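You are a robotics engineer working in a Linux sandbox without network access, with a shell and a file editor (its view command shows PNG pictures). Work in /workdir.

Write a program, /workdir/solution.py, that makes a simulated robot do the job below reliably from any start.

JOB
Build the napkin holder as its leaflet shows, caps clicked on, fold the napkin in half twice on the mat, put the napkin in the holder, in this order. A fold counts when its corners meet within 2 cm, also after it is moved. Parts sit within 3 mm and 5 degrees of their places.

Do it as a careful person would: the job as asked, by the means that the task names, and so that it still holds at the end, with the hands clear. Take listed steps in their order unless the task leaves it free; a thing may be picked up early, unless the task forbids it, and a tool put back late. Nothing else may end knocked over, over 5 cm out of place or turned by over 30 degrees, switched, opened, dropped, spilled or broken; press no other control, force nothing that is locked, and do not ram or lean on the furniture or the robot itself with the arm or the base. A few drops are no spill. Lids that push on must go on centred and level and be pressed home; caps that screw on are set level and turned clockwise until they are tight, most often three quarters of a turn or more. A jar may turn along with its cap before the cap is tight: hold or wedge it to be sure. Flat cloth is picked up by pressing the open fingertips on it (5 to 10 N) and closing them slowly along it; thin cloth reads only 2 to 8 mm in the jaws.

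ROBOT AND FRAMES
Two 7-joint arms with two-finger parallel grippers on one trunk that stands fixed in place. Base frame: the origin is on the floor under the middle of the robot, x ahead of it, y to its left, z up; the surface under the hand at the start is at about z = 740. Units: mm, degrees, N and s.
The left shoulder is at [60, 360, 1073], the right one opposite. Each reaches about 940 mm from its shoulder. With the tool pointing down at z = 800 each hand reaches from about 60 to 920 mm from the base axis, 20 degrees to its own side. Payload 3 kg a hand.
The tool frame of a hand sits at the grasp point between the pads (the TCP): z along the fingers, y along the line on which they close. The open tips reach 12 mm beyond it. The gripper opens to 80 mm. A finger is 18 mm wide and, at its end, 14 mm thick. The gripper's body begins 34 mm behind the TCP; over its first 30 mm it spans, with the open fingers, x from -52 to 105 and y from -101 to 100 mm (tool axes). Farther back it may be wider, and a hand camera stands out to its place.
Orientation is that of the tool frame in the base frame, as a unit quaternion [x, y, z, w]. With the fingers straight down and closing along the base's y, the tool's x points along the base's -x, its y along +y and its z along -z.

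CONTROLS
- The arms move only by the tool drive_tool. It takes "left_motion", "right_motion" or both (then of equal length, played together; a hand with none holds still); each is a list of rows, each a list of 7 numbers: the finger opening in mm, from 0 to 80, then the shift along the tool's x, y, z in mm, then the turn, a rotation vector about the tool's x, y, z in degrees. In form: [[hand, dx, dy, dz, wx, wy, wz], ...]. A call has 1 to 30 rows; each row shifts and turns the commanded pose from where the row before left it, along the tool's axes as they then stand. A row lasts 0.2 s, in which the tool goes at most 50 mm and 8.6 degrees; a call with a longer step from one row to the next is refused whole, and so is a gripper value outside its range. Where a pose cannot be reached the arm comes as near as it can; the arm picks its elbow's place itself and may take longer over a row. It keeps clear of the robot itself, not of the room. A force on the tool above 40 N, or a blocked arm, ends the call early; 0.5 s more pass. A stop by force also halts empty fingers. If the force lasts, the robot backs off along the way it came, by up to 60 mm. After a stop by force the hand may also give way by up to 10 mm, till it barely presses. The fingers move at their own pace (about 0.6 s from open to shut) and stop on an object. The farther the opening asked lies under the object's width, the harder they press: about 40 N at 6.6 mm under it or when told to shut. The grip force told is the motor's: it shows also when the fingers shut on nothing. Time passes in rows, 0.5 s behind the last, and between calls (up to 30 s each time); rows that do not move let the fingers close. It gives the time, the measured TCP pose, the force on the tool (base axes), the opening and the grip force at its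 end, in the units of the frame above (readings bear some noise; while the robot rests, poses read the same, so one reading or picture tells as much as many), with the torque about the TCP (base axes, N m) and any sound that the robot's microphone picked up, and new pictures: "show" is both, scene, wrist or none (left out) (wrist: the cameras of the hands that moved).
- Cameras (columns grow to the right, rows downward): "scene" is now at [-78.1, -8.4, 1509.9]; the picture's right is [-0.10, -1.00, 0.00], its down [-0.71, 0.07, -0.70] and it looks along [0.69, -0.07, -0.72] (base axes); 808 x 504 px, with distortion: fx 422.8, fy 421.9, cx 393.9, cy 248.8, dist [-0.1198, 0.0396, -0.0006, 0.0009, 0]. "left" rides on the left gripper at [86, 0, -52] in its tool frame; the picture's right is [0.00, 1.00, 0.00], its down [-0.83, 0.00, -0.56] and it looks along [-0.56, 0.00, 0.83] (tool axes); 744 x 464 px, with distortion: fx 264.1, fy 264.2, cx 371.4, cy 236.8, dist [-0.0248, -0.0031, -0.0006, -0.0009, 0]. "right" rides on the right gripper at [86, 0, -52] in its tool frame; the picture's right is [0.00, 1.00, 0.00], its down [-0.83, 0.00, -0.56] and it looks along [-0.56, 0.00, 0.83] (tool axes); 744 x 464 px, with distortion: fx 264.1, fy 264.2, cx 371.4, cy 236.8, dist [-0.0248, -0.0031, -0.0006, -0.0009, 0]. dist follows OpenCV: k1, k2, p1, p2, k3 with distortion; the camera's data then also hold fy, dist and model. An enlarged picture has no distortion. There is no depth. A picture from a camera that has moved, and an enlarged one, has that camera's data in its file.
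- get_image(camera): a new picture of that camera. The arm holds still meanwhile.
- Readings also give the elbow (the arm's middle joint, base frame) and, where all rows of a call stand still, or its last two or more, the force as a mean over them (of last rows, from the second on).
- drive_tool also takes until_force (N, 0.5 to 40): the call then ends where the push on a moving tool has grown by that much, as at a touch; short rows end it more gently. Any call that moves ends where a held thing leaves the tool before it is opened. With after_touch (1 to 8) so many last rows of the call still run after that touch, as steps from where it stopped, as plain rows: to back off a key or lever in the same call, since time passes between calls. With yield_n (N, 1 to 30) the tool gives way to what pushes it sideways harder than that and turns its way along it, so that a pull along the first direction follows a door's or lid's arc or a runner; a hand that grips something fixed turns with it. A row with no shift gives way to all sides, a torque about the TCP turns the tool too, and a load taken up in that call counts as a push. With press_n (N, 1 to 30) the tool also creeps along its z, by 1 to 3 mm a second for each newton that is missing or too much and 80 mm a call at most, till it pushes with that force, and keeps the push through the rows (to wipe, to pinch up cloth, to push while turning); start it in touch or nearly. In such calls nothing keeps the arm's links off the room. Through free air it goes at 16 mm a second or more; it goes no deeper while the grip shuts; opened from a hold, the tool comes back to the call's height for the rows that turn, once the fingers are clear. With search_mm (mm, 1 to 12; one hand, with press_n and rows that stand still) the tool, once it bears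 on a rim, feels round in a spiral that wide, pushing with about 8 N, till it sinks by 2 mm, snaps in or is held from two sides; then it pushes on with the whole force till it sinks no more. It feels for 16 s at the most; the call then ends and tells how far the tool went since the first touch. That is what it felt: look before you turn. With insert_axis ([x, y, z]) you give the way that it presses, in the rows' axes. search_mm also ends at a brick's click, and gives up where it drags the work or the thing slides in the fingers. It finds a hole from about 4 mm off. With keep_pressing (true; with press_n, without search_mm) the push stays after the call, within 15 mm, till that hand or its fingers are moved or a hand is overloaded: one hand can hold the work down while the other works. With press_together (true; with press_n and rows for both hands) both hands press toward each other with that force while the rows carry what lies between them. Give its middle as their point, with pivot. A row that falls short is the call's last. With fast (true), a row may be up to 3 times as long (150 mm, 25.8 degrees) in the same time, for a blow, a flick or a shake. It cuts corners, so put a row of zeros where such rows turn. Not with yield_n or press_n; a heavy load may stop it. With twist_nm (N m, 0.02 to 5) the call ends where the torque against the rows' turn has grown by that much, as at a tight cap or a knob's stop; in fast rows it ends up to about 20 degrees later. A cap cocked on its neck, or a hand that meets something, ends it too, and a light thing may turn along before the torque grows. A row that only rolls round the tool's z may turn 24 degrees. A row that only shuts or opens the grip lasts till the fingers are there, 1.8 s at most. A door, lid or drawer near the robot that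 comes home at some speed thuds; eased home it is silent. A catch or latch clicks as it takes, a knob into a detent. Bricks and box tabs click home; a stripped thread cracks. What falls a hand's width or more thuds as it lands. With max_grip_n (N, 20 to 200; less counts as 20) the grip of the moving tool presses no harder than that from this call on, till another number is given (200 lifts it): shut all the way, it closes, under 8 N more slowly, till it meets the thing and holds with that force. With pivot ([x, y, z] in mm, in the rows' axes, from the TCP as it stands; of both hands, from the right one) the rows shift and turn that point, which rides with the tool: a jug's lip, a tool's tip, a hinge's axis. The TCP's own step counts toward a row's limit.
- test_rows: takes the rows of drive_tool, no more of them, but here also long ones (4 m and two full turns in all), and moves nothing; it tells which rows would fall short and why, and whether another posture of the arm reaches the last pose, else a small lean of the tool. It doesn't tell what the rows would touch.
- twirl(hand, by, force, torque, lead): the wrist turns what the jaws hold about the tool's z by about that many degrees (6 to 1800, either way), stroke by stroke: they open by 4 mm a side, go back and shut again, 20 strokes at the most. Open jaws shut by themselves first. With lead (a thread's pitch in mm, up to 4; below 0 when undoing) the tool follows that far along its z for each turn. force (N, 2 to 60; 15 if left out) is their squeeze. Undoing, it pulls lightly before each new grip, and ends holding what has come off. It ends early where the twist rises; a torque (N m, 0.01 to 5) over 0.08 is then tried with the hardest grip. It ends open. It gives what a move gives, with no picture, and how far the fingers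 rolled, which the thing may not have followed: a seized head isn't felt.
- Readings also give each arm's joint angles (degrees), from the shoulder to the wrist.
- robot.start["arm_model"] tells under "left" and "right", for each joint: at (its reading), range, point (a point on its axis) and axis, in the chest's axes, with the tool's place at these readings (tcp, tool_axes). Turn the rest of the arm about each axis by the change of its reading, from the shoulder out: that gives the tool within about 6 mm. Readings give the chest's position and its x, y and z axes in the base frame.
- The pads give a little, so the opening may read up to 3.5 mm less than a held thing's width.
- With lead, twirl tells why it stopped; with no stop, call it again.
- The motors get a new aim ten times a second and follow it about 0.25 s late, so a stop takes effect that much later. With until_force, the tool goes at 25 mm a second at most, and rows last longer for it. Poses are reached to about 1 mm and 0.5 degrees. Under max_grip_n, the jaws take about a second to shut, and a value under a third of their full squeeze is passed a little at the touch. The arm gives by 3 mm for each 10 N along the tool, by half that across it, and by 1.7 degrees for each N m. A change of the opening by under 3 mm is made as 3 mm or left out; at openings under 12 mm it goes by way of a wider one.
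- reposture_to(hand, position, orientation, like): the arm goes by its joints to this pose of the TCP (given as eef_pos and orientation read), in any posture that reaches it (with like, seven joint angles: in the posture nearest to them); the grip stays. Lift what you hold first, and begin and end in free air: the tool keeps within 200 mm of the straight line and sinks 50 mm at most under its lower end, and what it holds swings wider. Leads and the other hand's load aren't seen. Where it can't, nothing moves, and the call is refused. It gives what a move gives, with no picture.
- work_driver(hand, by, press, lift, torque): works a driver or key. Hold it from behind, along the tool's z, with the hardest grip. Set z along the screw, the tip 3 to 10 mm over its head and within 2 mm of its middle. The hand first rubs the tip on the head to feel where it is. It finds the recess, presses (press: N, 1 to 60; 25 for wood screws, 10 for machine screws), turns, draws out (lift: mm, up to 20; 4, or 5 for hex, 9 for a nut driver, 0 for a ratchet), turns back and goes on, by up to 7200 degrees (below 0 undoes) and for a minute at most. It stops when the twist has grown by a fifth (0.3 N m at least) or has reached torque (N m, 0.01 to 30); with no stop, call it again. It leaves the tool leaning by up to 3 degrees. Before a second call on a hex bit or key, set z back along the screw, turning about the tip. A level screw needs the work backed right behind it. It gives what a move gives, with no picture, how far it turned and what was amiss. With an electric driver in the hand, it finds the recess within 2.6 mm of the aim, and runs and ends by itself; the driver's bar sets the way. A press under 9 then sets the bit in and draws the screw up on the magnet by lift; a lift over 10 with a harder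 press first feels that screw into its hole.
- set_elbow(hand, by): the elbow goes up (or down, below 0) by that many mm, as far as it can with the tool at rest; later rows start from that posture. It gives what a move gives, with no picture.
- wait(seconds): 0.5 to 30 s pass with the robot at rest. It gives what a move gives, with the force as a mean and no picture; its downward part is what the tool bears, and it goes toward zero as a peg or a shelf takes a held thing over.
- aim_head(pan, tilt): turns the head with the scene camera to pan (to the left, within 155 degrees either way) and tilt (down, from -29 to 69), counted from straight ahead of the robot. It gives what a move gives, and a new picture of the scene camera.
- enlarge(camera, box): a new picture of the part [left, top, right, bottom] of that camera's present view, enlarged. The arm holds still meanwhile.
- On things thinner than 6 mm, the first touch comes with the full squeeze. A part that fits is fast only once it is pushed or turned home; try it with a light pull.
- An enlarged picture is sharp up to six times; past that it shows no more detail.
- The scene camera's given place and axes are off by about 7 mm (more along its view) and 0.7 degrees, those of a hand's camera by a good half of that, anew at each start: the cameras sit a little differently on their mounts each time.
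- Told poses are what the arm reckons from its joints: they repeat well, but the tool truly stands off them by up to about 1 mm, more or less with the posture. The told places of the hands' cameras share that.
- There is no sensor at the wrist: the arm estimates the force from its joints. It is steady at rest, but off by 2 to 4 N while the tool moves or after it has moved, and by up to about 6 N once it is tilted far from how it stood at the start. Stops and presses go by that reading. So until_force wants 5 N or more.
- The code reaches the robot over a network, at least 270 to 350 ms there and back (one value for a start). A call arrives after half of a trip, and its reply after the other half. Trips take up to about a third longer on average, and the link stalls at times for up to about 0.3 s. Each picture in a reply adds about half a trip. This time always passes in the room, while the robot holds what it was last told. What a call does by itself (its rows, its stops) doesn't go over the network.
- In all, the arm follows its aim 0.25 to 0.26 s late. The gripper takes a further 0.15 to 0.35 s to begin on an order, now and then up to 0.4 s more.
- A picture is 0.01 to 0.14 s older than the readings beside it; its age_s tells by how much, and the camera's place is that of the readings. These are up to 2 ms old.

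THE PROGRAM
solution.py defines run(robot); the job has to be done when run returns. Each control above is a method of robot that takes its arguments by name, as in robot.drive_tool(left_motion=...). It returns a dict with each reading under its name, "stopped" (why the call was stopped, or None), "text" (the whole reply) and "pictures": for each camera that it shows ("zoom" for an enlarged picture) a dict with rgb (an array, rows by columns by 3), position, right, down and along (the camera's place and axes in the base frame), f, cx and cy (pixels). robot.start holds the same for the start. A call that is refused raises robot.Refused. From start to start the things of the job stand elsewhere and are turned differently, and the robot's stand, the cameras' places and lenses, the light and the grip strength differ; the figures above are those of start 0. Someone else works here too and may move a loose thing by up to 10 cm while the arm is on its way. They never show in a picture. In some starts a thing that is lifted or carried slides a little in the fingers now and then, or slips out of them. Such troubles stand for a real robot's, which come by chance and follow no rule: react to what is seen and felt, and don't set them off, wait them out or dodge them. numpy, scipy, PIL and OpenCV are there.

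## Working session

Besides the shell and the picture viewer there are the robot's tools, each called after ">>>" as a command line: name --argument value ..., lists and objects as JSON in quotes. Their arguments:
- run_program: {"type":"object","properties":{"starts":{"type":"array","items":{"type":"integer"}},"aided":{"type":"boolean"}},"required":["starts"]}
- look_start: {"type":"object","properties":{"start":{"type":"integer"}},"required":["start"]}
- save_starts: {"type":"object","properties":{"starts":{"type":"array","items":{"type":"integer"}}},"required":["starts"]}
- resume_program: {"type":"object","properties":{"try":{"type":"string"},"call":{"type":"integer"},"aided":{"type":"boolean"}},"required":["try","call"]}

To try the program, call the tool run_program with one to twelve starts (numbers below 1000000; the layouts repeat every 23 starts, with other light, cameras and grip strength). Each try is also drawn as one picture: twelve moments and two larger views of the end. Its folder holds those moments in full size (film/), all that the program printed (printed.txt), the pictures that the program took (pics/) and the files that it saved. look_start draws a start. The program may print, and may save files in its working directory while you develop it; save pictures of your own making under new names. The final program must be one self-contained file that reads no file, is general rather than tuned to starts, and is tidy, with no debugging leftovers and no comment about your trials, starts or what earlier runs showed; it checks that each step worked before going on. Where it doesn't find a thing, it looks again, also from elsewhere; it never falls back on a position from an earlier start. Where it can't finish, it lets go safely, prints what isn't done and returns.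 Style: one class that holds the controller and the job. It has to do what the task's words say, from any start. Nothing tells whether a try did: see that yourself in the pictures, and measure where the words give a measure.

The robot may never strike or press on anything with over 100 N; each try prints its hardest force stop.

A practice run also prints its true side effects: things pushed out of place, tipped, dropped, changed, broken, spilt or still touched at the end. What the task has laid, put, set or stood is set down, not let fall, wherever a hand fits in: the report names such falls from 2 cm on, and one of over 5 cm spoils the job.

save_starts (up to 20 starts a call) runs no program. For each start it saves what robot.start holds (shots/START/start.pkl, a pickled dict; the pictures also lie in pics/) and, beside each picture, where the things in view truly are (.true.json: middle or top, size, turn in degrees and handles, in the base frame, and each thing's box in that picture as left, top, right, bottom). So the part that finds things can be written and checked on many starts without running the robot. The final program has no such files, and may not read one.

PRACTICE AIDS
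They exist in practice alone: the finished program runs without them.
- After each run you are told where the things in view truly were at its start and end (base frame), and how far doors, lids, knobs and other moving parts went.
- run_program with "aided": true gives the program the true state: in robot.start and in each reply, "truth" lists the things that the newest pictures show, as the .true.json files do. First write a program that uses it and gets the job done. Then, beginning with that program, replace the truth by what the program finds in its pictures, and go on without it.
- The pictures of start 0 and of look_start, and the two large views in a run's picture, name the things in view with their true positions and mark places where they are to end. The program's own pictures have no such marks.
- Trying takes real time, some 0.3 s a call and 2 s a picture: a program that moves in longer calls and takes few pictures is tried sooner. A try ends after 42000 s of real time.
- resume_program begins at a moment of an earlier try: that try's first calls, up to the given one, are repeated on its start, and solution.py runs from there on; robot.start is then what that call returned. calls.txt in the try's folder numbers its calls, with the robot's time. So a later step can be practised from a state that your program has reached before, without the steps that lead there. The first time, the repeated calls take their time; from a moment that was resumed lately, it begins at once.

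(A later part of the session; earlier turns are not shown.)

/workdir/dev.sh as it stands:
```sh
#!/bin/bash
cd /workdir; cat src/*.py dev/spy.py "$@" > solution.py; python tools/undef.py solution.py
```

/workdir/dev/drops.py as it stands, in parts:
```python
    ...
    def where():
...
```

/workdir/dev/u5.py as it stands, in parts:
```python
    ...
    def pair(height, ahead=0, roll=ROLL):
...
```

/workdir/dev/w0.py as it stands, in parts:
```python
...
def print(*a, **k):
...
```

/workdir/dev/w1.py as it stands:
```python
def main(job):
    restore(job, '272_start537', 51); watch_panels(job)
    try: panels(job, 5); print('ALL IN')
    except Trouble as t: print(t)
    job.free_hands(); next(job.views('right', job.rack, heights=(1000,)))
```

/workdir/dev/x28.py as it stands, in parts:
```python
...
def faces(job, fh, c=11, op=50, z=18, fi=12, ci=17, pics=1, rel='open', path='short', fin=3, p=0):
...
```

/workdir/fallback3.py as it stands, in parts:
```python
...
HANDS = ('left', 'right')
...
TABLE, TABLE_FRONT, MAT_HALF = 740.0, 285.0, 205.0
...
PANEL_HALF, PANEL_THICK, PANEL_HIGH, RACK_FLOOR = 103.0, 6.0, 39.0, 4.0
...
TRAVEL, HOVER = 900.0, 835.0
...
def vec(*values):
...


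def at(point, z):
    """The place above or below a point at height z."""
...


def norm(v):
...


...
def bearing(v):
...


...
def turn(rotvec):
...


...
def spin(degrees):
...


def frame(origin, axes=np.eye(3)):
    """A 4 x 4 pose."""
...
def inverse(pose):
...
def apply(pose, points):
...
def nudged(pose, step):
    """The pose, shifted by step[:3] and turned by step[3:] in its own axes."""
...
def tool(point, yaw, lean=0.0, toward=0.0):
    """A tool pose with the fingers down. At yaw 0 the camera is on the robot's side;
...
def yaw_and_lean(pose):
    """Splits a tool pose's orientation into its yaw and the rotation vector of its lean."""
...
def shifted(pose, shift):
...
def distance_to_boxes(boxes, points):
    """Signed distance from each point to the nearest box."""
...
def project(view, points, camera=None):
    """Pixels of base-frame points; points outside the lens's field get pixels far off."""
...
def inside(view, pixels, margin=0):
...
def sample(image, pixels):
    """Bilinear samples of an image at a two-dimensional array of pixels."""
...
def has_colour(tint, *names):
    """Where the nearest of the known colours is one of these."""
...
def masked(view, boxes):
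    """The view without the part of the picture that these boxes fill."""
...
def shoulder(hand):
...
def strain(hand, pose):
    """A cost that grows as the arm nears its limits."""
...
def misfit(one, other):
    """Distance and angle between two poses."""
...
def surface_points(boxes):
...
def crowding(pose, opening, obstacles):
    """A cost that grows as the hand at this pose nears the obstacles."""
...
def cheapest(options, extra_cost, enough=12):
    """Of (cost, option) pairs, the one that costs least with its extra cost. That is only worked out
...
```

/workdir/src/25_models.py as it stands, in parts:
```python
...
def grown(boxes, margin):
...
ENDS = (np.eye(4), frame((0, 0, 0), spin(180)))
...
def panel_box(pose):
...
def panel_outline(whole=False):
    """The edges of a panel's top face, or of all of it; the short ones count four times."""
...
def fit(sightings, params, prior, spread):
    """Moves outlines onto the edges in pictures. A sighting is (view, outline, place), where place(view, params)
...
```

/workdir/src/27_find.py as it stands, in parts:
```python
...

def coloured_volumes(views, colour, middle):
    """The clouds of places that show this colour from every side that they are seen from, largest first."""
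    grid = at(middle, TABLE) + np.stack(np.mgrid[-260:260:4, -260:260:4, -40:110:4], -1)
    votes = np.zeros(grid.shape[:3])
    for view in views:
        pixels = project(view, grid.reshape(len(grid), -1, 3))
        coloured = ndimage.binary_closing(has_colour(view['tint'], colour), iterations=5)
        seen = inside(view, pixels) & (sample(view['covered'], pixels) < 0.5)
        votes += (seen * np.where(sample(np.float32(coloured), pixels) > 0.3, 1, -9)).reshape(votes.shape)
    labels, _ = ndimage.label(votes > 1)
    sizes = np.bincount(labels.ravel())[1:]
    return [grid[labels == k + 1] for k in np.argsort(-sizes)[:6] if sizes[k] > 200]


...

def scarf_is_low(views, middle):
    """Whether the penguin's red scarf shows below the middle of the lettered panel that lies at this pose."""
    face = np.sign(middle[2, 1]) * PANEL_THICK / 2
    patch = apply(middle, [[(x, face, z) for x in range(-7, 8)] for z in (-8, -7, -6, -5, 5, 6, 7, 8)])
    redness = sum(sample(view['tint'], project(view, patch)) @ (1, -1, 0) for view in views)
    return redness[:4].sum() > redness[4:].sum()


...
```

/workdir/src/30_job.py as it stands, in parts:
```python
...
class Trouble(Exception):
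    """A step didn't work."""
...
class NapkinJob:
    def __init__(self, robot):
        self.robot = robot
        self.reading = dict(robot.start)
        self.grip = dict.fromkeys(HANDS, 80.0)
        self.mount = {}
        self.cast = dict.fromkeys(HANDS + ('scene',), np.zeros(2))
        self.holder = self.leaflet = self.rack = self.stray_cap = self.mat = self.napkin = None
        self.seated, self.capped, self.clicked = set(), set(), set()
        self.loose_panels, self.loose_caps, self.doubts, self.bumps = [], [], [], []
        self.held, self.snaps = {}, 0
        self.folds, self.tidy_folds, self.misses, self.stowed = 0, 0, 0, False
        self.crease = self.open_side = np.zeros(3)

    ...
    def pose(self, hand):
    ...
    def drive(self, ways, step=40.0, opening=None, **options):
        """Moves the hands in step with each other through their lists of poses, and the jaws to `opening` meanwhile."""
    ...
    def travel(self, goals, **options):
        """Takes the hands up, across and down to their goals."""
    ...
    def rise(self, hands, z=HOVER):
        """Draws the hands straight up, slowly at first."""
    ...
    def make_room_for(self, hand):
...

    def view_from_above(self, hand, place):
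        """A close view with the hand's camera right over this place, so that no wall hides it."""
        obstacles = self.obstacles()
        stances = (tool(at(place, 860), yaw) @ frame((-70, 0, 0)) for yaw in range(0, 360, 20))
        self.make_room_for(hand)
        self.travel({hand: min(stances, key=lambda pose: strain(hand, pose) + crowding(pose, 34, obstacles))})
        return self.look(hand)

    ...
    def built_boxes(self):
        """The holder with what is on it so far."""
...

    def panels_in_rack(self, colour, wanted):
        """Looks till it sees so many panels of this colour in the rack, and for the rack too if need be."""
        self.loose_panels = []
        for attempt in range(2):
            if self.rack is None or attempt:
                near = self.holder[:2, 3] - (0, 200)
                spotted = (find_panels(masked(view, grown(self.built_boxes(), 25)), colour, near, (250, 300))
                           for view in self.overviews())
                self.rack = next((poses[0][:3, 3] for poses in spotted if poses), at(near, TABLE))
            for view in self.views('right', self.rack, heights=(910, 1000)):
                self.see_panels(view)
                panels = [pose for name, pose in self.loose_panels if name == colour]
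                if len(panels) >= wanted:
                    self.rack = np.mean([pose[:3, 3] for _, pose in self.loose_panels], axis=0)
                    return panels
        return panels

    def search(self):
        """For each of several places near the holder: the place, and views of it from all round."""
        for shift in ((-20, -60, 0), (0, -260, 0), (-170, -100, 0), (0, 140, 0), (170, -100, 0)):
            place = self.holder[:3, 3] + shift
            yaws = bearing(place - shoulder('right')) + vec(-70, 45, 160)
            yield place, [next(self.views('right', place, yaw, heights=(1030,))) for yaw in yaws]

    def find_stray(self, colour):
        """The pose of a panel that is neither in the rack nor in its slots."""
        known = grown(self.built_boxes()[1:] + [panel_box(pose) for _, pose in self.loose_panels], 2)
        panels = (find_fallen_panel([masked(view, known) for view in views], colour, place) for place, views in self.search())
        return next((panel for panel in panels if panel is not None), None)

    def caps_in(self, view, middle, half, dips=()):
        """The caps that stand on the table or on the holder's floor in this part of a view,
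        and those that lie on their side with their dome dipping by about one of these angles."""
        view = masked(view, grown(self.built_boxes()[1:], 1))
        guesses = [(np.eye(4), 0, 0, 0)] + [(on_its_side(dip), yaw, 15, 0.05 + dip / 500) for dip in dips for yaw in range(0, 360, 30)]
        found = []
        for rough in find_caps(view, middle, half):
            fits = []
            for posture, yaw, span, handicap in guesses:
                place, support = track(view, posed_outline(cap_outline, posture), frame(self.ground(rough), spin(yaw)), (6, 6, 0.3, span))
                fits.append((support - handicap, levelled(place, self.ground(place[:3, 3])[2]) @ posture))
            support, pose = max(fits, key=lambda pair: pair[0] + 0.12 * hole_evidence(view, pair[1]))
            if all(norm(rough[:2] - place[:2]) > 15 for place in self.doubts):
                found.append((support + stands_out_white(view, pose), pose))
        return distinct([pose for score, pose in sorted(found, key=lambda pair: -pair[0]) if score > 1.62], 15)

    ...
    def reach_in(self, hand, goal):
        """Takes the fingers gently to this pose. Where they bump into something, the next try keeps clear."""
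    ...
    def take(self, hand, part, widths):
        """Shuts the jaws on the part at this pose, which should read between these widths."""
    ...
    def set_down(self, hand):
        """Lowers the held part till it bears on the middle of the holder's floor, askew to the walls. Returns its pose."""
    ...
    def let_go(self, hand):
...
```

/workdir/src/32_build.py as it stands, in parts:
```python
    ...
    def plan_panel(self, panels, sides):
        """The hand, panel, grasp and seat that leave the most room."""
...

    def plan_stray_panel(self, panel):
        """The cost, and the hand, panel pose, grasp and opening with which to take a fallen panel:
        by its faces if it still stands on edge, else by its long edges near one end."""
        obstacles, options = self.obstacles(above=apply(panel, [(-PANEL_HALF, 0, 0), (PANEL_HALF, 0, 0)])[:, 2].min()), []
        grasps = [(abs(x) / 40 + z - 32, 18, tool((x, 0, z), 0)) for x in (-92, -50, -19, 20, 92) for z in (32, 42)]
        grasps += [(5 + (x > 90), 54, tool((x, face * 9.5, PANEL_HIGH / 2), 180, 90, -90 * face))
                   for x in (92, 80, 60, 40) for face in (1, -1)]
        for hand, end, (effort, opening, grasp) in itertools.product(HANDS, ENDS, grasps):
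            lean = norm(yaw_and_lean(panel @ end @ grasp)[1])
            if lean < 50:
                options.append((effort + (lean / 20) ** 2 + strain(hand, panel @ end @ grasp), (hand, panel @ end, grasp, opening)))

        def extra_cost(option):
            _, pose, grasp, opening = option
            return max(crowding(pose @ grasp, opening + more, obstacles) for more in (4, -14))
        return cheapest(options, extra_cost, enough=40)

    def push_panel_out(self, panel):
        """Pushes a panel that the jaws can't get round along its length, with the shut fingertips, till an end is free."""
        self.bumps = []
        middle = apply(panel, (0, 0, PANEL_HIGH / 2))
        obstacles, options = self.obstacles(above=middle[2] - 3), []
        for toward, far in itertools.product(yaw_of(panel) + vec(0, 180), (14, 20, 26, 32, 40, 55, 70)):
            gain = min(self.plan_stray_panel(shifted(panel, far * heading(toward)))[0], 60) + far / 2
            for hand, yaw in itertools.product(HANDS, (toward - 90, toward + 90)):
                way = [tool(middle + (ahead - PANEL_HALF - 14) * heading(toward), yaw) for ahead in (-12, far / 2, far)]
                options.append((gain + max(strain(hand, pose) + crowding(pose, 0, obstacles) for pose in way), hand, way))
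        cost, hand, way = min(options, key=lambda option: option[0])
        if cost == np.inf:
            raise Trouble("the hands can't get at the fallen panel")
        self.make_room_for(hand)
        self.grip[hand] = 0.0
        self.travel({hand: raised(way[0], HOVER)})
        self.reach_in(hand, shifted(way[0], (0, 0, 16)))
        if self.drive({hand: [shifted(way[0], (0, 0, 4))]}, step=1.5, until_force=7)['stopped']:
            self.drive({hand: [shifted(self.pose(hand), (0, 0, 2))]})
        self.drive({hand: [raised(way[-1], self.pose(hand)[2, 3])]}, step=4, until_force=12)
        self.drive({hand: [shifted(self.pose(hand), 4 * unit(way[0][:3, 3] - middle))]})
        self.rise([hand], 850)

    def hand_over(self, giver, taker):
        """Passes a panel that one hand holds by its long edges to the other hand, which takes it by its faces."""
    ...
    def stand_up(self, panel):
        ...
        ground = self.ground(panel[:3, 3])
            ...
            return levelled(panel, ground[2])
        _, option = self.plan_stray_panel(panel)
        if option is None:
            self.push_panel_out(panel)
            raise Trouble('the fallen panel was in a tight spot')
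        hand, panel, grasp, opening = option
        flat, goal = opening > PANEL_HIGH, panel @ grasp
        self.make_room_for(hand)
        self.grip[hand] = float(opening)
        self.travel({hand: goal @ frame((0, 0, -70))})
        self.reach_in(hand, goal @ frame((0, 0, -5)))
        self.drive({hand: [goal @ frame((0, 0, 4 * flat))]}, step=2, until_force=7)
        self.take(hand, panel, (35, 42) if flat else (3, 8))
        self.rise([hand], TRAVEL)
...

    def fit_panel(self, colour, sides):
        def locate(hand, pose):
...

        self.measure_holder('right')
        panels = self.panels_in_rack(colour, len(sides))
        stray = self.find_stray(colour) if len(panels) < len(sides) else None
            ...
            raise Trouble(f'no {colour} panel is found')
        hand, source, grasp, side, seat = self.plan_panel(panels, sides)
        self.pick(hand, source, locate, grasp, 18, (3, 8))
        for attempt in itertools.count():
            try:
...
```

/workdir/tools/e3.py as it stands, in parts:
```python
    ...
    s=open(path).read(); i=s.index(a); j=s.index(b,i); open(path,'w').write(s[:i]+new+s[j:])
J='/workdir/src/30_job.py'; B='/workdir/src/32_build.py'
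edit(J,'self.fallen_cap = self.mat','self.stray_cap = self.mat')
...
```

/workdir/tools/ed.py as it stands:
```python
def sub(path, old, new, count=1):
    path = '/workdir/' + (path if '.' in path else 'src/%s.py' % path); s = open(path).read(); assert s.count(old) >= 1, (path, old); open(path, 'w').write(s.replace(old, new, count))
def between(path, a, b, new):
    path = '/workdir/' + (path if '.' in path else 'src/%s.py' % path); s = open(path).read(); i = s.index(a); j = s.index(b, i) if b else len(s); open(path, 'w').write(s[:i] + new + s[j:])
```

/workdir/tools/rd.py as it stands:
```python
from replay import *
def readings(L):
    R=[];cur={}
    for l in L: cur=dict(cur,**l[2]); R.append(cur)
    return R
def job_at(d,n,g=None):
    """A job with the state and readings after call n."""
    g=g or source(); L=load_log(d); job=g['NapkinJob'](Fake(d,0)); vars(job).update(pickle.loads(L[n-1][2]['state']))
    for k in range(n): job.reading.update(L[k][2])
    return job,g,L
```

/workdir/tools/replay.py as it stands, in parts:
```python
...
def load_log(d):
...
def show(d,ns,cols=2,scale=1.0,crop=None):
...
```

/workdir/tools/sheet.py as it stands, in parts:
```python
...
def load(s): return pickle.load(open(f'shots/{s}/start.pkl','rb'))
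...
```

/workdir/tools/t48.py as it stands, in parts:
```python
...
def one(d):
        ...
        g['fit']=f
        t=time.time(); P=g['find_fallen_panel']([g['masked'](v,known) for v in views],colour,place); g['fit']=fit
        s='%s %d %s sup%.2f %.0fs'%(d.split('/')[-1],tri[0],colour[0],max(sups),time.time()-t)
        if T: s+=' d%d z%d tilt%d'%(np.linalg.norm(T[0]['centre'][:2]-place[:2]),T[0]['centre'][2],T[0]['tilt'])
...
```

>>> resume_program --try "272_start537" --call 51 --aided true

```text
start 537: the program ran to its end; ended at 661 s after 260 calls; force stops 0; side effects: none; picture: runs/274_start537/film.png
truly, at the start (base frame, mm): holder middle [596.0, -195.0, 768.0], turned -90.0 degrees; snowflake panel middle [600.0, -393.0, 764.0], turned -19.0 degrees; lettered panel middle [588.0, -427.0, 764.0], turned -19.0 degrees; snowflake panel middle [576.0, -461.0, 764.0], turned -19.0 degrees; lettered panel middle [564.0, -495.0, 764.0], turned -19.0 degrees; snow cap middle [749.0, -299.0, 750.0], turned 10.0 degrees; snow cap middle [773.0, -105.0, 750.0], turned -121.0 degrees; snow cap middle [774.0, -236.0, 750.0], turned 73.0 degrees; snow cap middle [799.0, -289.0, 750.0], turned -128.0 degrees; napkin middle [737.0, 172.0, 741.0], its own corners [[557.0, 326.0, 741.0], [581.0, -7.0, 741.0], [916.0, 24.0, 741.0], [893.0, 342.0, 741.0]], 98% lying open; mat top [710.0, 160.0, 740.0], turned 90.0 degrees; holder top [596.0, -195.0, 748.0], turned 90.0 degrees; panel rest middle [582.0, -444.0, 748.0], turned -109.0 degrees; long snowflake arm middle [585.0, -572.0, 746.0], turned -3.0 degrees; long snowflake arm middle [585.0, -638.0, 746.0], turned 1.0 degrees; long snowflake arm middle [735.0, -572.0, 746.0],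 turned 3.0 degrees
truly, at the end (base frame, mm): holder middle [595.0, -197.0, 768.0], turned -90.0 degrees; snowflake panel middle [557.0, -381.0, 764.0], turned -16.0 degrees; lettered panel middle [541.0, -400.0, 762.0], turned -16.0 degrees; snowflake panel middle [537.0, -452.0, 764.0], turned -16.0 degrees; lettered panel middle [485.0, -198.0, 768.0], turned 90.0 degrees; snow cap middle [749.0, -299.0, 750.0], turned 10.0 degrees; snow cap middle [773.0, -105.0, 750.0], turned -121.0 degrees; snow cap middle [774.0, -236.0, 750.0], turned 73.0 degrees; snow cap middle [799.0, -289.0, 750.0], turned -128.0 degrees; napkin middle [737.0, 172.0, 741.0], its own corners [[557.0, 326.0, 741.0], [581.0, -7.0, 741.0], [916.0, 24.0, 741.0], [893.0, 342.0, 741.0]], 98% lying open; mat top [710.0, 160.0, 740.0], turned 90.0 degrees; holder top [595.0, -197.0, 748.0], turned 90.0 degrees; panel rest middle [542.0, -435.0, 748.0], turned -106.0 degrees; star ornament pack middle [550.0, 660.0, 778.0], turned -90.0 degrees; snowflake ornament pack middle [650.0, 660.0, 778.0], turned -84.0 degrees; long snowflake arm middle [585.0, -572.0, 746.0], turned -3.0 degrees
no blue panel is found; stray@101 z762 t77/75 e2; drawn; stray@149 z762 t76/74 e3; drawn; stray@198 z762 t76/25 e15; hands can't get at fallen panel; no blue panel is found; a step failed again and again; calls 260 time 660;
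```

```bash
cd /workdir/tools && python t48.py 274_ 273_ | grep -v "sup0.00"; python - <<'E'
import glob,json,numpy as np
rows={}
for f in glob.glob('/workdir/shots/*/pics/*.true.json'):
    J=json.load(open(f)); J=J if isinstance(J,list) else J.get('things',J)
    for t in J:
        c=t.get('centre') or t.get('top')
        if c and c[2]>735 and -750<c[1]<150: rows.setdefault(t['name'],[]).append(c[:2]+[t.get('yaw',0)])
for k,v in rows.items():
    v=np.array(v); 
    if v[:,0].min()<600: print(k,len(v),v.min(0),v.max(0))
E
```

```text
274_start537 37 b sup0.68 3s d47 z762 tilt77 => [-1, 0, -1] tilt84
274_start537 97 b sup0.75 3s d47 z762 tilt77 => [-1, 0, 3] tilt75
274_start537 145 b sup0.72 3s d63 z762 tilt76 => [0, -1, 3] tilt74
274_start537 187 b sup0.42 4s d144 z762 tilt76
274_start537 194 b sup0.72 3s d78 z762 tilt76 => [-1, -1, -1] tilt81
274_start537 228 b sup0.43 4s d145 z762 tilt76
274_start537 235 b sup0.51 3s d78 z762 tilt76
274_start537 241 b sup0.57 3s d154 z762 tilt76
273_start537 37 b sup0.78 3s d47 z762 tilt77 => [0, 0, 3] tilt74
273_start537 77 b sup0.49 3s d162 z762 tilt77
273_start537 84 b sup0.76 3s d59 z762 tilt77
273_start537 130 b sup0.42 3s d161 z762 tilt78
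273_start537 137 b sup0.67 3s d98 z762 tilt78
273_start537 143 b sup0.74 3s d137 z762 tilt78 => [3, -1, 2] tilt85
273_start537 183 b sup0.39 3s d163 z762 tilt78
273_start537 190 b sup0.70 3s d56 z762 tilt78 => [0, -1, 2] tilt77
273_start537 237 b sup0.64 3s d85 z762 tilt77 => [3, 3, -14] tilt127
holder 276 [ 528. -286. -179.] [652.  24. 171.]
snowflake panel 276 [ 508. -550.  -30.] [ 652. -145.   32.]
lettered panel 276 [ 497. -584.  -30.] [ 654. -181.   32.]
long snowflake arm 354 [ 585. -738.   -3.] [ 735. -372.    3.]
panel rest 129 [ 514. -533. -120.] [ 647. -199.  -58.]
```

```bash
cd /workdir && sed -n 10,78p src/20_cam.py; sed -n 63,67p src/10_geo.py
```

```text
def project(view, points, camera=None):
    """Pixels of base-frame points; points outside the lens's field get pixels far off."""
    local = apply(inverse(view['camera'] if camera is None else camera), points)
    depth = np.maximum(local[..., 2], 1e-3)
    x, y = local[..., 0] / depth, local[..., 1] / depth
    r2 = np.minimum(x * x + y * y, 4.0)
    k1, k2, p1, p2, k3 = view.get('dist', np.zeros(5))
    radial = 1 + r2 * (k1 + r2 * (k2 + r2 * k3))
    u = x * radial + 2 * p1 * x * y + p2 * (r2 + 2 * x * x)
    v = y * radial + 2 * p2 * x * y + p1 * (r2 + 2 * y * y)
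    pixels = np.stack([view['f'] * u + view['cx'], view.get('fy', view['f']) * v + view['cy']], -1) - 0.5
    return np.where(r2[..., None] < 4.0, pixels, -1e4)


def inside(view, pixels, margin=0):
    height, width = view['rgb'].shape[:2]
    return ((pixels >= margin) & (pixels <= vec(width - 1, height - 1) - margin)).all(-1)


def sample(image, pixels):
    """Bilinear samples of an image at a two-dimensional array of pixels."""
    return cv2.remap(image, pixels.astype(np.float32), None, cv2.INTER_LINEAR, borderMode=cv2.BORDER_REPLICATE)


def tints(rgb):
    """Per pixel: log R/B, log G*G/(R*B) and the log of the brightness."""
    red, green, blue = cv2.split(np.log(cv2.GaussianBlur(rgb.astype(np.float32), (0, 0), 0.7) + 4))
    return cv2.merge([red - blue, 2 * green - red - blue, (red + green + blue) / 3])


def colour_cast(tint, cast):
    """Improves a guess of the camera's colour cast by the table's colour, if enough of it shows."""
    colours = tint[::4, ::4, :2].reshape(-1, 2) - COLOURS['table']
    for radii in ((0.25 if cast.any() else 0.5, 0.16), (0.2, 0.1), (0.12, 0.075), (0.08, 0.05)):
        table = norm((colours - cast) / radii) < 1
        if table.mean() < 0.08:
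            break
        cast = np.median(colours[table], axis=0)
    return cast


def has_colour(tint, *names):
    """Where the nearest of the known colours is one of these."""
    distances = np.stack([norm(tint[..., :2] - np.float32(c)) for c in COLOURS.values()], -1)
    return np.isin(distances.argmin(-1), [list(COLOURS).index(name) for name in names])


def plan(view, z, middle, half, step):
    """The view as seen from straight above, for things at height z:
    the places of its cells, their tints, and which of them the camera sees."""
    xs, ys = (np.arange(m - h, m + h, step) for m, h in zip(middle, np.broadcast_to(half, 2)))
    places = np.stack(np.broadcast_arrays(xs[:, None], ys[None], z), -1)
    pixels = project(view, places)
    seen = inside(view, pixels, 2) & (sample(view['covered'], pixels) < 0.5)
    return places, sample(view['tint'], pixels), seen


def masked(view, boxes):
    """The view without the part of the picture that these boxes fill."""
    mask = view['covered'].copy()
    grid = np.array(list(itertools.product(np.linspace(-1, 1, 9), repeat=3)))
    for middle, half in boxes:
        pixels = project(view, apply(middle, grid * half))
        pixels = pixels[pixels[:, 0] > -1e4]
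        if len(pixels):
            cv2.fillConvexPoly(mask, cv2.convexHull(pixels.astype(np.int32)), 1)
    return dict(view, covered=mask)


def nudged(pose, step):
    """The pose, shifted by step[:3] and turned by step[3:] in its own axes."""
    return pose @ frame(step[:3], turn(step[3:]))
```

```bash
cd /workdir/tools && python - <<'E'
from ed import *
between('27_find','def coloured_volumes(','def scarf_is_low(','''def coloured_volumes(views, middle):
    """The clouds of places that are coloured from every side that they are seen from, largest first."""
    grid = at(middle, TABLE) + np.stack(np.mgrid[-260:260:4, -260:260:4, -40:110:4], -1)
    votes = np.zeros(grid.shape[:3])
    for view in views:
        pixels = project(view, grid.reshape(len(grid), -1, 3))
        seen = inside(view, pixels) & (sample(view['covered'], pixels) < 0.5)
        votes += (seen * np.where(sample(view['coloured'], pixels) > 0.3, 1, -9)).reshape(votes.shape)
    labels, _ = ndimage.label(votes > 1)
    sizes = np.bincount(labels.ravel())[1:]
    return [grid[labels == k + 1] for k in np.argsort(-sizes)[:6] if sizes[k] > 200]


def fit_panel_silhouette(views, middle):
    """Moves a panel's middle till the panel covers the most that is coloured and the least else.
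    Returns that balance and the pose."""
    corners = np.array(list(itertools.product((1, -1), repeat=3))) * panel_box(np.eye(4))[1]
    gains = [(2 * view['coloured'] - 1) * (1 - view['covered']) for view in views]

    def rated(pose):
        hulls = (cv2.convexHull(np.int32(16 * project(view, apply(pose, corners)))) for view in views)
        shapes = (cv2.fillConvexPoly(np.zeros(gains[0].shape, np.uint8), hull, 1, shift=4) for hull in hulls)
        return sum(gain[shape > 0].sum() for gain, shape in zip(gains, shapes)), pose
    best = rated(middle)
    for size, nudge, way in itertools.product((8, 8, 4, 4, 2, 2, 1, 1), np.diag([2, 1, 1, 3, 0.4, 0.4]), (1, -1)):
        best = max(best, rated(nudged(best[1], size * nudge * way)), key=lambda pair: pair[0])
    return best


def fit_panel_edges(views, middle):
    """Moves a panel's middle till the panel's edges lie on those in the views. Returns the support and the pose."""
    def place(view, step):
        return inverse(view['camera']) @ nudged(middle, step) @ frame((0, 0, -PANEL_HIGH / 2))
    sightings = [(view, panel_outline(whole=True), place) for view in views]
    step, support = fit(sightings, np.zeros(6), np.zeros(6), (5, 3, 3, 5, 2, 2))
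    return support, nudged(middle, step)


def find_fallen_panel(views, colour, place):
    """The support and the pose of a panel however it lies, from views of this place from several sides."""
    views = [dict(view, coloured=np.float32(ndimage.binary_closing(has_colour(view['tint'], colour), iterations=7))) for view in views]
    fits = [(0, frame(place))]
    for cloud in coloured_volumes(views, place):
        along = np.linalg.eigh(np.cov(cloud.T))[1][:, -1]
        ends = np.percentile((cloud - cloud.mean(0)) @ along, (1, 99))
        if 130 < ends[1] - ends[0] < 280:
            axes = spin(bearing(along)) @ turn((0, -np.degrees(np.arcsin(along[2])), 0))
            guesses = (frame(cloud.mean(0) + shift * along, axes @ turn((roll, 0, 0)))
                       for roll, shift in itertools.product(range(-90, 90, 45), ends + (100, -100)))
            fits += [fit_panel_edges(views, fit_panel_silhouette(views, guess)[1]) for guess in guesses]
    support, middle = max(fits, key=lambda pair: pair[0])
    flat = abs(middle[2, 1]) > 0.7
    upside_down = scarf_is_low(views, middle) if flat and colour == 'blue' else middle[2, 2] < 0
    return support, middle @ frame((0, 0, 0), turn((180 * upside_down, 0, 0))) @ frame((0, 0, -PANEL_HIGH / 2))


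''')
s=open('t48.py').read()
s=s.replace("P=g['find_fallen_panel']([g['masked'](v,known) for v in views],colour,place); g['fit']=fit","su,P=g['find_fallen_panel']([g['masked'](v,known) for v in views],colour,place); g['fit']=fit; P=P if su>0.4 else None")
s=s.replace("'%s %d %s sup%.2f %.0fs'%(d.split('/')[-1],tri[0],colour[0],max(sups),time.time()-t)","'%s %d %s sup%.2f n%d %.0fs'%(d.split('start')[-1],tri[0],colour[0],max(sups),(np.array(sups)>max(sups)-.1).sum(),time.time()-t)")
open('t48.py','w').write(s)
E
python t48.py 274_ 273_
```

```text
537 30 b sup0.82 n2 1s d152 z762 tilt77 => [-1, 0, -2] tilt88
537 37 b sup0.67 n4 2s d47 z762 tilt77 => [-1, 0, -3] tilt90
537 90 b sup0.53 n3 1s d152 z762 tilt77 => [0, 1, 8] tilt72
537 97 b sup0.77 n2 2s d47 z762 tilt77 => [-1, 0, 2] tilt75
537 138 b sup0.68 n3 1s d145 z762 tilt76 => [0, 0, 11] tilt61
537 145 b sup0.63 n2 1s d63 z762 tilt76 => [-1, -1, -2] tilt89
537 187 b sup0.77 n1 1s d144 z762 tilt76 => [0, -1, -3] tilt88
537 194 b sup0.72 n1 1s d78 z762 tilt76 => [-1, -1, -3] tilt90
537 228 b sup0.67 n1 1s d145 z762 tilt76 => [2, 0, 6] tilt72
537 235 b sup0.64 n2 1s d78 z762 tilt76 => [0, -1, 1] tilt74
537 241 b sup0.29 n8 1s d154 z762 tilt76
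537 30 b sup0.36 n5 1s d152 z762 tilt77
537 37 b sup0.79 n1 1s d47 z762 tilt77 => [0, 0, 2] tilt75
537 77 b sup0.52 n2 1s d162 z762 tilt77 => [1, 1, 4] tilt74
537 84 b sup0.75 n1 1s d59 z762 tilt77 => [-1, -1, 2] tilt72
537 90 b sup0.58 n4 1s d173 z762 tilt77 => [0, 1, -6] tilt95
537 130 b sup0.37 n4 1s d161 z762 tilt78
537 137 b sup0.54 n4 1s d98 z762 tilt78 => [1, 0, 1] tilt81
537 143 b sup0.56 n7 1s d137 z762 tilt78 => [1, 0, 0] tilt80
537 183 b sup0.57 n5 1s d163 z762 tilt78 => [0, 0, 4] tilt71
537 190 b sup0.74 n1 1s d56 z762 tilt78 => [-1, -1, 2] tilt74
537 230 b sup0.80 n1 1s d181 z762 tilt77 => [-1, -3, -9] tilt102
537 237 b sup0.62 n2 1s d85 z762 tilt77 => [-1, -1, 0] tilt77
```

```bash
cd /workdir/tools && python - <<'E'
from ed import *
between('30_job','    def search(self):','    def caps_in(','''    def search(self):
        """For each of several places near the holder: the place, and views of it from all round."""
        for shift in ((-20, -60, 0), (0, -260, 0), (-170, -100, 0), (0, 140, 0), (170, -100, 0)):
            place = self.holder[:3, 3] + shift
            yield place, self.views_round(place, 1030)

    def find_stray(self, colour):
        """The pose of a panel that is neither in the rack nor in its slots. Closer views have to bear it out."""
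        def find(place, views):
            return find_fallen_panel([masked(view, known) for view in views], colour, place)

        known = grown(self.built_boxes()[1:] + [panel_box(pose) for _, pose in self.loose_panels], 2)
        for support, rough in itertools.starmap(find, self.search()):
            if support > 0.45:
                support, panel = find(rough[:3, 3], self.views_round(rough[:3, 3], 955))
                if support > 0.58:
                    return panel
        return None

''')
sub('30_job','    def view_from_above(','''    def views_round(self, place, height):
        """Views of a place from three sides."""
        yaws = bearing(place - shoulder('right')) + vec(-70, 45, 160)
        return [next(self.views('right', place, yaw, heights=(height,))) for yaw in yaws]

    def view_from_above(''')
sub('30_job','''self.loose_panels, self.loose_caps, self.doubts, self.bumps = [], [], [], []''','''self.loose_panels, self.panels_aside, self.loose_caps, self.doubts, self.bumps = [], [], [], [], []''')
sub('30_job','''        """Looks till it sees so many panels of this colour in the rack, and for the rack too if need be."""
        self.loose_panels = []
''','''        """Looks till it knows of so many standing panels of this colour, and for the rack too if need be."""
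        self.loose_panels = list(self.panels_aside)
''')
sub('30_job','''                if len(panels) >= wanted:
                    self.rack = np.mean([pose[:3, 3] for _, pose in self.loose_panels], axis=0)
                    return panels
''','''                in_rack = [pose[:3, 3] for _, pose in self.loose_panels[len(self.panels_aside):]]
                if len(panels) >= wanted:
                    self.rack = np.mean(in_rack or [self.rack], axis=0)
                    return panels
''')
sub('30_job','def panels_in_rack(','def standing_panels('); sub('32_build','self.panels_in_rack(','self.standing_panels(')
between('32_build','    def plan_stray_panel(','    def push_panel_out(','''    def plan_stray_panel(self, panel, others=()):
        """The cost, and the hand, panel pose, grasp and opening with which to take a panel however it lies, clear of
        these other boxes too: by its faces if it stands on edge, else by its long edges near one end."""
        lowest = apply(panel, [(-PANEL_HALF, 0, 0), (PANEL_HALF, 0, 0)])[:, 2].min()
        obstacles, options = np.vstack([self.obstacles(but=panel, above=lowest), surface_points(others)]), []
        grasps = [(abs(x) / 40 + z - 32, 18, tool((x, 0, z), 0)) for x in (-92, -50, -19, 20, 92) for z in (32, 39, 44)]
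        grasps += [(5 + (x > 90), 54, tool((x, face * 9.5, PANEL_HIGH / 2), 180, 90, -90 * face))
                   for x in (92, 80, 60, 40) for face in (1, -1)]
        for hand, end, (effort, opening, grasp) in itertools.product(HANDS, ENDS, grasps):
            lean = norm(yaw_and_lean(panel @ end @ grasp)[1])
            if lean < 50:
                options.append((effort + (lean / 20) ** 2 + strain(hand, panel @ end @ grasp), (hand, panel @ end, grasp, opening)))

        def extra_cost(option):
            _, pose, grasp, opening = option
            return max(crowding(pose @ grasp, opening + more, obstacles) for more in (4, -14))
        return cheapest(options, extra_cost, enough=40)

    def take_stray_panel(self, hand, panel, grasp, opening):
        """Takes a panel as planned. Returns the hand that then holds it by its faces."""
        flat, goal = opening > PANEL_HIGH, panel @ grasp
        self.make_room_for(hand)
        self.grip[hand] = float(opening)
        self.travel({hand: goal @ frame((0, 0, -70))})
        self.reach_in(hand, goal @ frame((0, 0, -6)))
        self.drive({hand: [goal @ frame((0, 0, 4 * flat))]}, step=2, until_force=7)
        self.take(hand, panel, (35, 42) if flat else (3, 8))
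        self.rise([hand], TRAVEL)
        if flat:
            giver, hand = sorted(HANDS, key=lambda other: other != hand)
            self.hand_over(giver, hand)
        return hand

    def stand_aside(self, hand):
        """Stands the held panel on the free strip of table in front. Returns its pose."""
        obstacles, grasp = self.obstacles(), inverse(self.held[hand])
        places = [frame((TABLE_FRONT + x, self.holder[1, 3] - y, TABLE), spin(yaw))
                  for x, y, yaw in itertools.product((30, 75), range(0, 400, 60), (90, -90))]
        place = min(places, key=lambda place: strain(hand, place @ grasp)
                    + max(0, 50 - distance_to_boxes([panel_box(place)], obstacles).min()) ** 2)
        self.travel({hand: shifted(place @ grasp, (0, 0, 25))})
        self.drive({hand: [shifted(place @ grasp, (0, 0, -6))]}, step=2, until_force=8)
        self.let_go(hand)
        return place

    def free_panel(self, panel):
        """Makes room round a fallen panel: lifts out the nearest panel that hems it in, or else pushes it out."""
        points = surface_points([panel_box(panel)])
        gaps = [distance_to_boxes([panel_box(pose)], points).min() for _, pose in self.loose_panels]
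        for gap, (colour, neighbour) in sorted(zip(gaps, self.loose_panels), key=lambda pair: pair[0]):
            _, option = self.plan_stray_panel(neighbour, [panel_box(panel)])
            if gap < 30 and option is not None:
                return self.panels_aside.append((colour, self.stand_aside(self.take_stray_panel(*option))))
        self.push_panel_out(panel)

''')
between('32_build','''        _, option = self.plan_stray_panel(panel)
        if option is None:''','    def fit_panel(','''        _, option = self.plan_stray_panel(panel)
        if option is None:
            self.bumps = []
            self.free_panel(panel)
            raise Trouble('the fallen panel was in a tight spot')
        hand = self.take_stray_panel(*option)
        panel = self.set_down(hand)
        self.let_go(hand)
        return panel

''')
sub('32_build','''till an end is free."""
        self.bumps = []
''','''till an end is free."""
''')
sub('32_build','''        hand, source, grasp, side, seat = self.plan_panel(panels, sides)
''','''        hand, source, grasp, side, seat = self.plan_panel(panels, sides)
        self.panels_aside = [(name, pose) for name, pose in self.panels_aside if misfit(pose, source)[0] > 1]
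''')
E
cd .. && ./dev.sh dev/w0.py dev/w1.py
```

```text
(no output)
```

>>> resume_program --try "272_start537" --call 51 --aided true

```text
start 537: the program ran to its end; ended at 963 s after 370 calls; force stops 0; side effects: none; picture: runs/275_start537/film.png
truly, at the start (base frame, mm): holder middle [596.0, -195.0, 768.0], turned -90.0 degrees; snowflake panel middle [600.0, -393.0, 764.0], turned -19.0 degrees; lettered panel middle [588.0, -427.0, 764.0], turned -19.0 degrees; snowflake panel middle [576.0, -461.0, 764.0], turned -19.0 degrees; lettered panel middle [564.0, -495.0, 764.0], turned -19.0 degrees; snow cap middle [749.0, -299.0, 750.0], turned 10.0 degrees; snow cap middle [773.0, -105.0, 750.0], turned -121.0 degrees; snow cap middle [774.0, -236.0, 750.0], turned 73.0 degrees; snow cap middle [799.0, -289.0, 750.0], turned -128.0 degrees; napkin middle [737.0, 172.0, 741.0], its own corners [[557.0, 326.0, 741.0], [581.0, -7.0, 741.0], [916.0, 24.0, 741.0], [893.0, 342.0, 741.0]], 98% lying open; mat top [710.0, 160.0, 740.0], turned 90.0 degrees; holder top [596.0, -195.0, 748.0], turned 90.0 degrees; panel rest middle [582.0, -444.0, 748.0], turned -109.0 degrees; long snowflake arm middle [585.0, -572.0, 746.0], turned -3.0 degrees; long snowflake arm middle [585.0, -638.0, 746.0], turned 1.0 degrees; long snowflake arm middle [735.0, -572.0, 746.0], turned 3.0 degrees
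truly, at the end (base frame, mm): holder middle [595.0, -197.0, 768.0], turned -90.0 degrees; snowflake panel middle [359.0, -555.0, 760.0], turned 91.0 degrees; lettered panel middle [561.0, -146.0, 768.0], turned 97.0 degrees; snowflake panel middle [360.0, -197.0, 760.0], turned 90.0 degrees; lettered panel middle [485.0, -198.0, 768.0], turned 90.0 degrees; snow cap middle [749.0, -299.0, 750.0], turned 10.0 degrees; snow cap middle [773.0, -105.0, 750.0], turned -121.0 degrees; snow cap middle [774.0, -236.0, 750.0], turned 73.0 degrees; snow cap middle [799.0, -289.0, 750.0], turned -128.0 degrees; napkin middle [737.0, 172.0, 741.0], its own corners [[557.0, 326.0, 741.0], [581.0, -7.0, 741.0], [916.0, 24.0, 741.0], [893.0, 342.0, 741.0]], 98% lying open; mat top [710.0, 160.0, 740.0], turned 90.0 degrees; holder top [595.0, -197.0, 748.0], turned 90.0 degrees; panel rest middle [584.0, -441.0, 748.0], turned -107.0 degrees; star ornament pack middle [550.0, 660.0, 778.0], turned -90.0 degrees; snowflake ornament pack middle [650.0, 660.0, 778.0], turned -84.0 degrees; long snowflake arm middle [585.0, -572.0, 746.0], turned -3.0 degrees
stray@48 z762 t77/76 e2; drawn; no blue panel is found; stray@220 z759 t90/90 e1; drawn; stray@271 z759 t90/92 e1; a hand fell short of its goal; a hand fell short of its goal; no blue panel is found; a step failed again and again; calls 370 time 962;
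```

```bash
cd /workdir/tools && python t48.py 275_ | grep -v sup0.00; cd ../runs/275_start537; awk -F'[# ]' '$2>=272 && $2<=312' spy.txt | cut -c1-170; cd ../../tools; python - <<'E'
from rd import *
d='/workdir/runs/275_start537'
L=load_log(d)
ns=[i+1 for i,l in enumerate(L) if l[0]=='get_image' and 'find_stray' in l[3] and 'search' not in l[3]]
print(ns)
show(d,ns[3:6]+ns[-3:],3,0.62)
E
```

```text
537 30 b sup0.34 n4 1s d152 z762 tilt77
537 37 b sup0.75 n4 1s d47 z762 tilt77 => [0, 0, 2] tilt75
537 44 b sup0.74 n3 1s d20 z762 tilt77 => [-1, 0, 1] tilt79
537 88 b sup0.62 n8 1s d146 z759 tilt90 => [0, 1, 4] tilt87
537 95 b sup0.52 n6 1s d19 z759 tilt90 => [-1, -1, 1] tilt96
537 102 b sup0.69 n6 1s d53 z759 tilt90 => [-1, -1, 1] tilt93
537 109 b sup0.50 n7 1s d21 z759 tilt90 => [-2, -1, 2] tilt77
537 128 b sup0.61 n1 1s d204 z759 tilt90 => [0, -10, -13] tilt39
537 135 b sup0.61 n6 1s d1 z759 tilt90 => [-1, 0, 1] tilt91
537 169 b sup0.63 n2 1s d147 z759 tilt90 => [0, 1, 2] tilt90
537 176 b sup0.55 n3 1s d19 z759 tilt90 => [-1, -1, 2] tilt92
537 183 b sup0.66 n4 1s d53 z759 tilt90 => [-1, -1, 2] tilt89
537 190 b sup0.49 n5 1s d21 z759 tilt90 => [-1, -1, 0] tilt95
537 209 b sup0.43 n4 1s d204 z759 tilt90 => [-2, -10, -13] tilt92
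537 216 b sup0.57 n5 1s d3 z759 tilt90 => [-1, 0, 2] tilt89
537 260 b sup0.61 n8 1s d146 z759 tilt90 => [0, 0, 2] tilt89
537 267 b sup0.64 n1 1s d20 z759 tilt90 => [-1, 0, 1] tilt92
537 338 b sup0.51 n4 1s => [561, -147, 769] tilt3
537 357 b sup0.52 n3 1s => [561, -147, 769] tilt2
#272 take_stray_panel>travel  r [514.1, -376.0, 839.1] w54.1 F[0, 0, 0]
#273 take_stray_panel>reach_in until_force=9 r [512.6, -379.5, 774.4] w54.1 F[0, 0, 1]
#274 stand_up>take_stray_panel until_force=7 r [512.0, -379.5, 770.0] w54.1 F[-1, 1, 0] STOP stopped in row 5 (right hand): the force on the tool changed by as much as wa
#275 take>set_grip  r [511.6, -379.4, 770.0] w38.4 F[-2, 0, 0]
#276 take_stray_panel>rise  r [511.6, -379.5, 899.8] w38.4 F[-1, 2, 0]
#277 hand_over>travel  r [400.8, -21.1, 950.2] w38.4 F[1, 0, -1]
#278 hand_over>travel  l [450.5, 141.1, 1072.8] w35.7 F[1, 0, 0]
#279 take_stray_panel>hand_over  l [481.0, 54.1, 980.8] w35.7 F[1, 0, -2]
#280 take_stray_panel>hand_over until_force=12 l [491.2, 28.0, 953.2] w35.7 F[2, 0, -2]
#281 take>set_grip  l [491.4, 28.5, 953.1] w6.1 F[2, 1, -2]
#282 hand_over>set_grip  r [400.3, -22.1, 950.5] w60.5 F[0, 1, -1]
#283 take_stray_panel>hand_over  r [441.8, -135.4, 1070.4] w60.5 F[1, 0, 0]
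#284 park>travel  r [482.6, -699.6, 1018.6] w60.5 F[-1, 2, 1]
#285 park>swing_elbow hand=right position=[482.6, -699.6, 1018.6] orientation=[-0.002, 1.0, 0.003, -0.001] like=[-49.28524675976045, 35.0, 15.0, 123.5, -9.0, 54.3, -33.01
#286 set_down>travel  l [560.3, -121.8, 914.2] w6.1 F[0, -1, -2]
#287 set_down>travel  l [559.8, -122.2, 914.4] w6.1 F[0, -1, -2]
#288 set_down>travel  l [559.8, -122.2, 914.4] w6.1 F[0, -1, -2]
#288    TROUBLE a hand fell short of its goal
#289 set_down>travel  l [559.8, -122.2, 914.4] w6.1 F[0, -1, -2]
#290 set_down>travel  l [559.8, -122.2, 914.4] w6.1 F[0, -1, -2]
#291 set_down>travel  l [559.8, -122.2, 914.4] w6.1 F[0, -1, -2]
#291    TROUBLE a hand fell short of its goal
#292 panels>free_hands until_force=10 l [560.4, -119.8, 799.9] w6.1 F[1, -1, -1]
#293 free_hands>set_grip  l [560.3, -119.8, 800.0] w36.0 F[1, -1, -1]
#294 free_hands>rise  l [559.5, -119.9, 899.8] w36.0 F[0, 0, -2]
#295 park>travel  l [477.5, 699.6, 1018.4] w36.0 F[0, -1, -1]
#296 park>swing_elbow hand=left position=[477.5, 699.6, 1018.4] orientation=[0.001, 1.0, -0.001, 0.003] like=[-49.62536051039694, 35.0, 15.0, 118.4, -9.0, 96.8, -33.23995
#297 views>travel  r [575.5, -196.6, 929.5] w60.5 F[-1, 0, 1]
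#298 measure_holder>views camera=right
#298    track track_holder sup 0.92 step [-0.34 -0.39 -0.39  0.07 -0.01 -0.03]
#299 views>travel  r [582.0, -396.7, 910.1] w60.5 F[1, 1, 0]
#300 standing_panels>views camera=right
#301 views>travel  r [555.1, -395.5, 1000.4] w60.5 F[-1, 1, 0]
#302 standing_panels>views camera=right
#303 views>travel  r [554.0, -266.8, 999.1] w60.5 F[-1, -1, 0]
#304 standing_panels>views camera=right
#305 views>travel  r [555.0, -527.4, 999.6] w60.5 F[-1, 1, 1]
#306 standing_panels>views camera=right
#307 park>travel  r [479.9, -699.8, 1020.1] w60.5 F[-1, 0, 0]
#308 standing_panels>overviews pan=0 tilt=47
#309 standing_panels>overviews camera=scene
#310 standing_panels>overviews pan=-22 tilt=50
#311 standing_panels>overviews camera=scene
#312 standing_panels>overviews pan=22 tilt=50
[44, 46, 48, 95, 97, 99, 109, 111, 113, 135, 137, 139, 176, 178, 180, 190, 192, 194, 216, 218, 220, 267, 269, 271, 344, 346, 348, 357, 359, 361]
```

View /workdir/v/a.png

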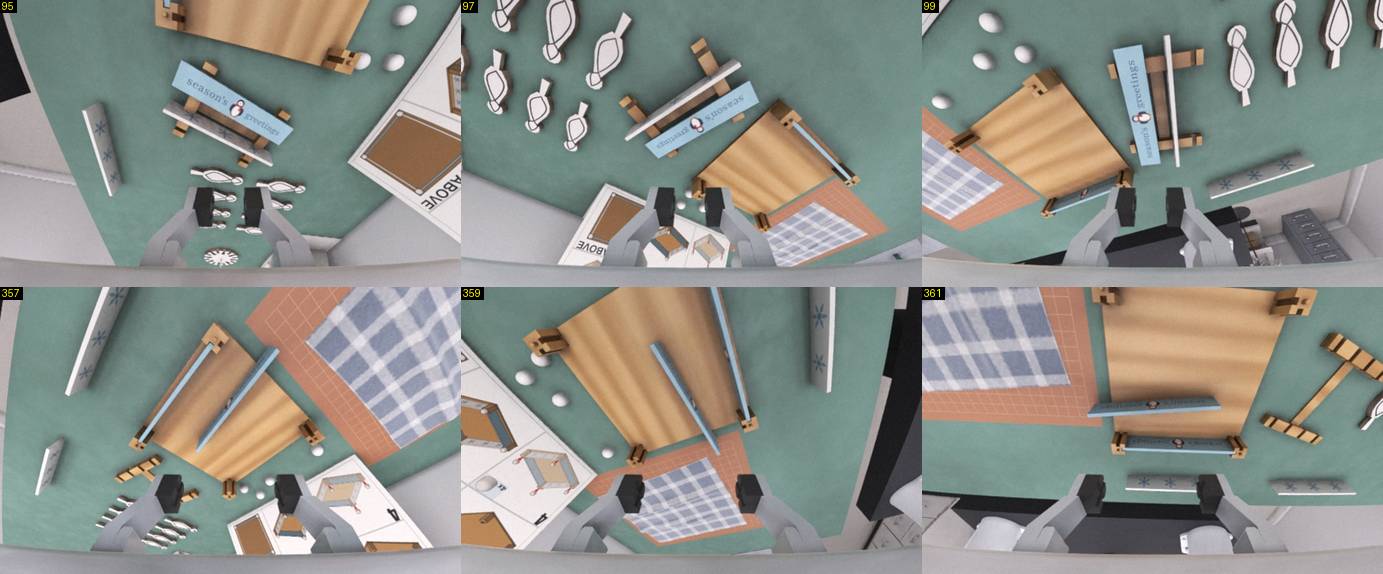

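```bash
cd /workdir/tools && python - <<'E'
from rd import *
d='/workdir/runs/275_start537'
L=load_log(d)
for n in (277,278,280,286,287,292,295): print(n,L[n-1][2]['left_joint angles'],L[n-1][2]['left_elbow'])
print(L[285][2]['text'][:500])
job,g,L=job_at(d,286)
print(g['yaw_and_lean'](job.pose('left')), g['twist']('left',job.pose('left')))
grasp=g['inverse'](job.held['left'])
for side in range(0,360,90):
  for skew in (-33,33):
    P=job.holder@g['frame']((0,0,8),g['spin'](side+skew))@grasp; print(round(g['yaw_and_lean'](P)[0]), round(g['twist']('left',P)), round(g['stretch']('left',P)), g['strain']('left',P))
print([j['range'] for j in pickle.load(open('/workdir/runs/272_start537/start.pkl','rb'))['arm_model']['left']['joints']] if 0 else str(pickle.load(open('/workdir/runs/272_start537/start.pkl','rb'))['arm_model']['left'])[:900])
E
```

```text
277 [-32.9, 1.9, -6.0, 124.4, 0.2, 53.8, -39.0] [133.0, 417.0, 1386.1]
278 [24.9, -27.2, -0.8, 154.7, 62.2, 34.5, -183.5] [-4.1, 391.0, 1392.0]
280 [134.3, -34.3, -94.0, 145.0, 45.2, -7.8, -179.7] [246.1, 432.8, 1331.1]
286 [163.7, -84.6, -91.0, 96.6, -86.9, 76.2, -4.6] [385.2, 369.0, 1101.0]
287 [163.7, -84.6, -91.0, 96.7, -86.8, 76.1, -4.7] [385.2, 369.0, 1101.0]
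292 [163.7, -99.1, -94.0, 95.3, -101.5, 74.7, -4.7] [381.9, 368.0, 1016.8]
295 [65.3, -78.9, -75.6, 118.4, -73.2, 96.8, 6.0] [5.1, 672.0, 1154.2]
time: 768.7
left_eef_pos: [560.3, -121.8, 914.2]
left_orientation: [0.672, 0.733, -0.051, 0.094]
left_contact_force: [-0.2, -1.1, -2.0]
left_moment: [0.04, 0.01, -0.03]
left_width: 6.1
left_finger_force: 22.0
left_joint angles: [163.7, -84.6, -91.0, 96.6, -86.9, 76.2, -4.6]
left_elbow: [385.2, 369.0, 1101.0]
left hand out of reach, approached as far as the arm can: row 16 (row 16: joint 1 at its end (1 is at the shoulder); short by 12.0 mm and 6.0 degrees)
right_eef_pos: [482.6, -699.0, 1018.7]

(np.float64(-85.02797295257201), array([-11.61,  -4.  ,   0.  ])) 3.8928634445834973
57 150 695 inf
123 -145 710 inf
147 -122 709 inf
-147 -57 694 9.199859928063473
-123 -33 685 5.741198934670661
-57 34 670 1.9836872534785255
-33 59 670 2.01712926518099
33 126 686 7.797326825874464
{'at': [13.12, 16.14, 6.84, 104.02, -2.21, 59.95, 20.79], 'range': [[-164.0, 164.0], [-99.0, 99.0], [-164.0, 164.0], [6.0, 174.0], [-164.0, 164.0], [-33.0, 179.0], [-209.0, 119.0]], 'point': [[60.0, 360.0, 0.0], [60.0, 360.0, 0.0], [145.6, 340.1, 303.5], [220.0, 312.6, 280.8], [570.4, 182.9, 159.9], [570.4, 182.9, 159.9], [652.7, 151.7, 52.9]], 'axis': [[0.0, 0.0, -1.0], [0.2271, 0.9739, 0.0], [-0.2708, 0.0631, -0.9606], [0.3368, 0.941, -0.0331], [-0.8093, 0.3073, 0.5006], [0.3551, 0.9348, 0.0002], [-0.0003, -0.0001, 1.0]], 'slides': [False, False, False, False, False, False, False], 'tcp': [652.8, 151.7, -47.1], 'tool_axes': [[-1.0, 0.0002, -0.0003], [0.0002, 1.0, 0.0001], [0.0003, 0.0001, -1.0]]}
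```

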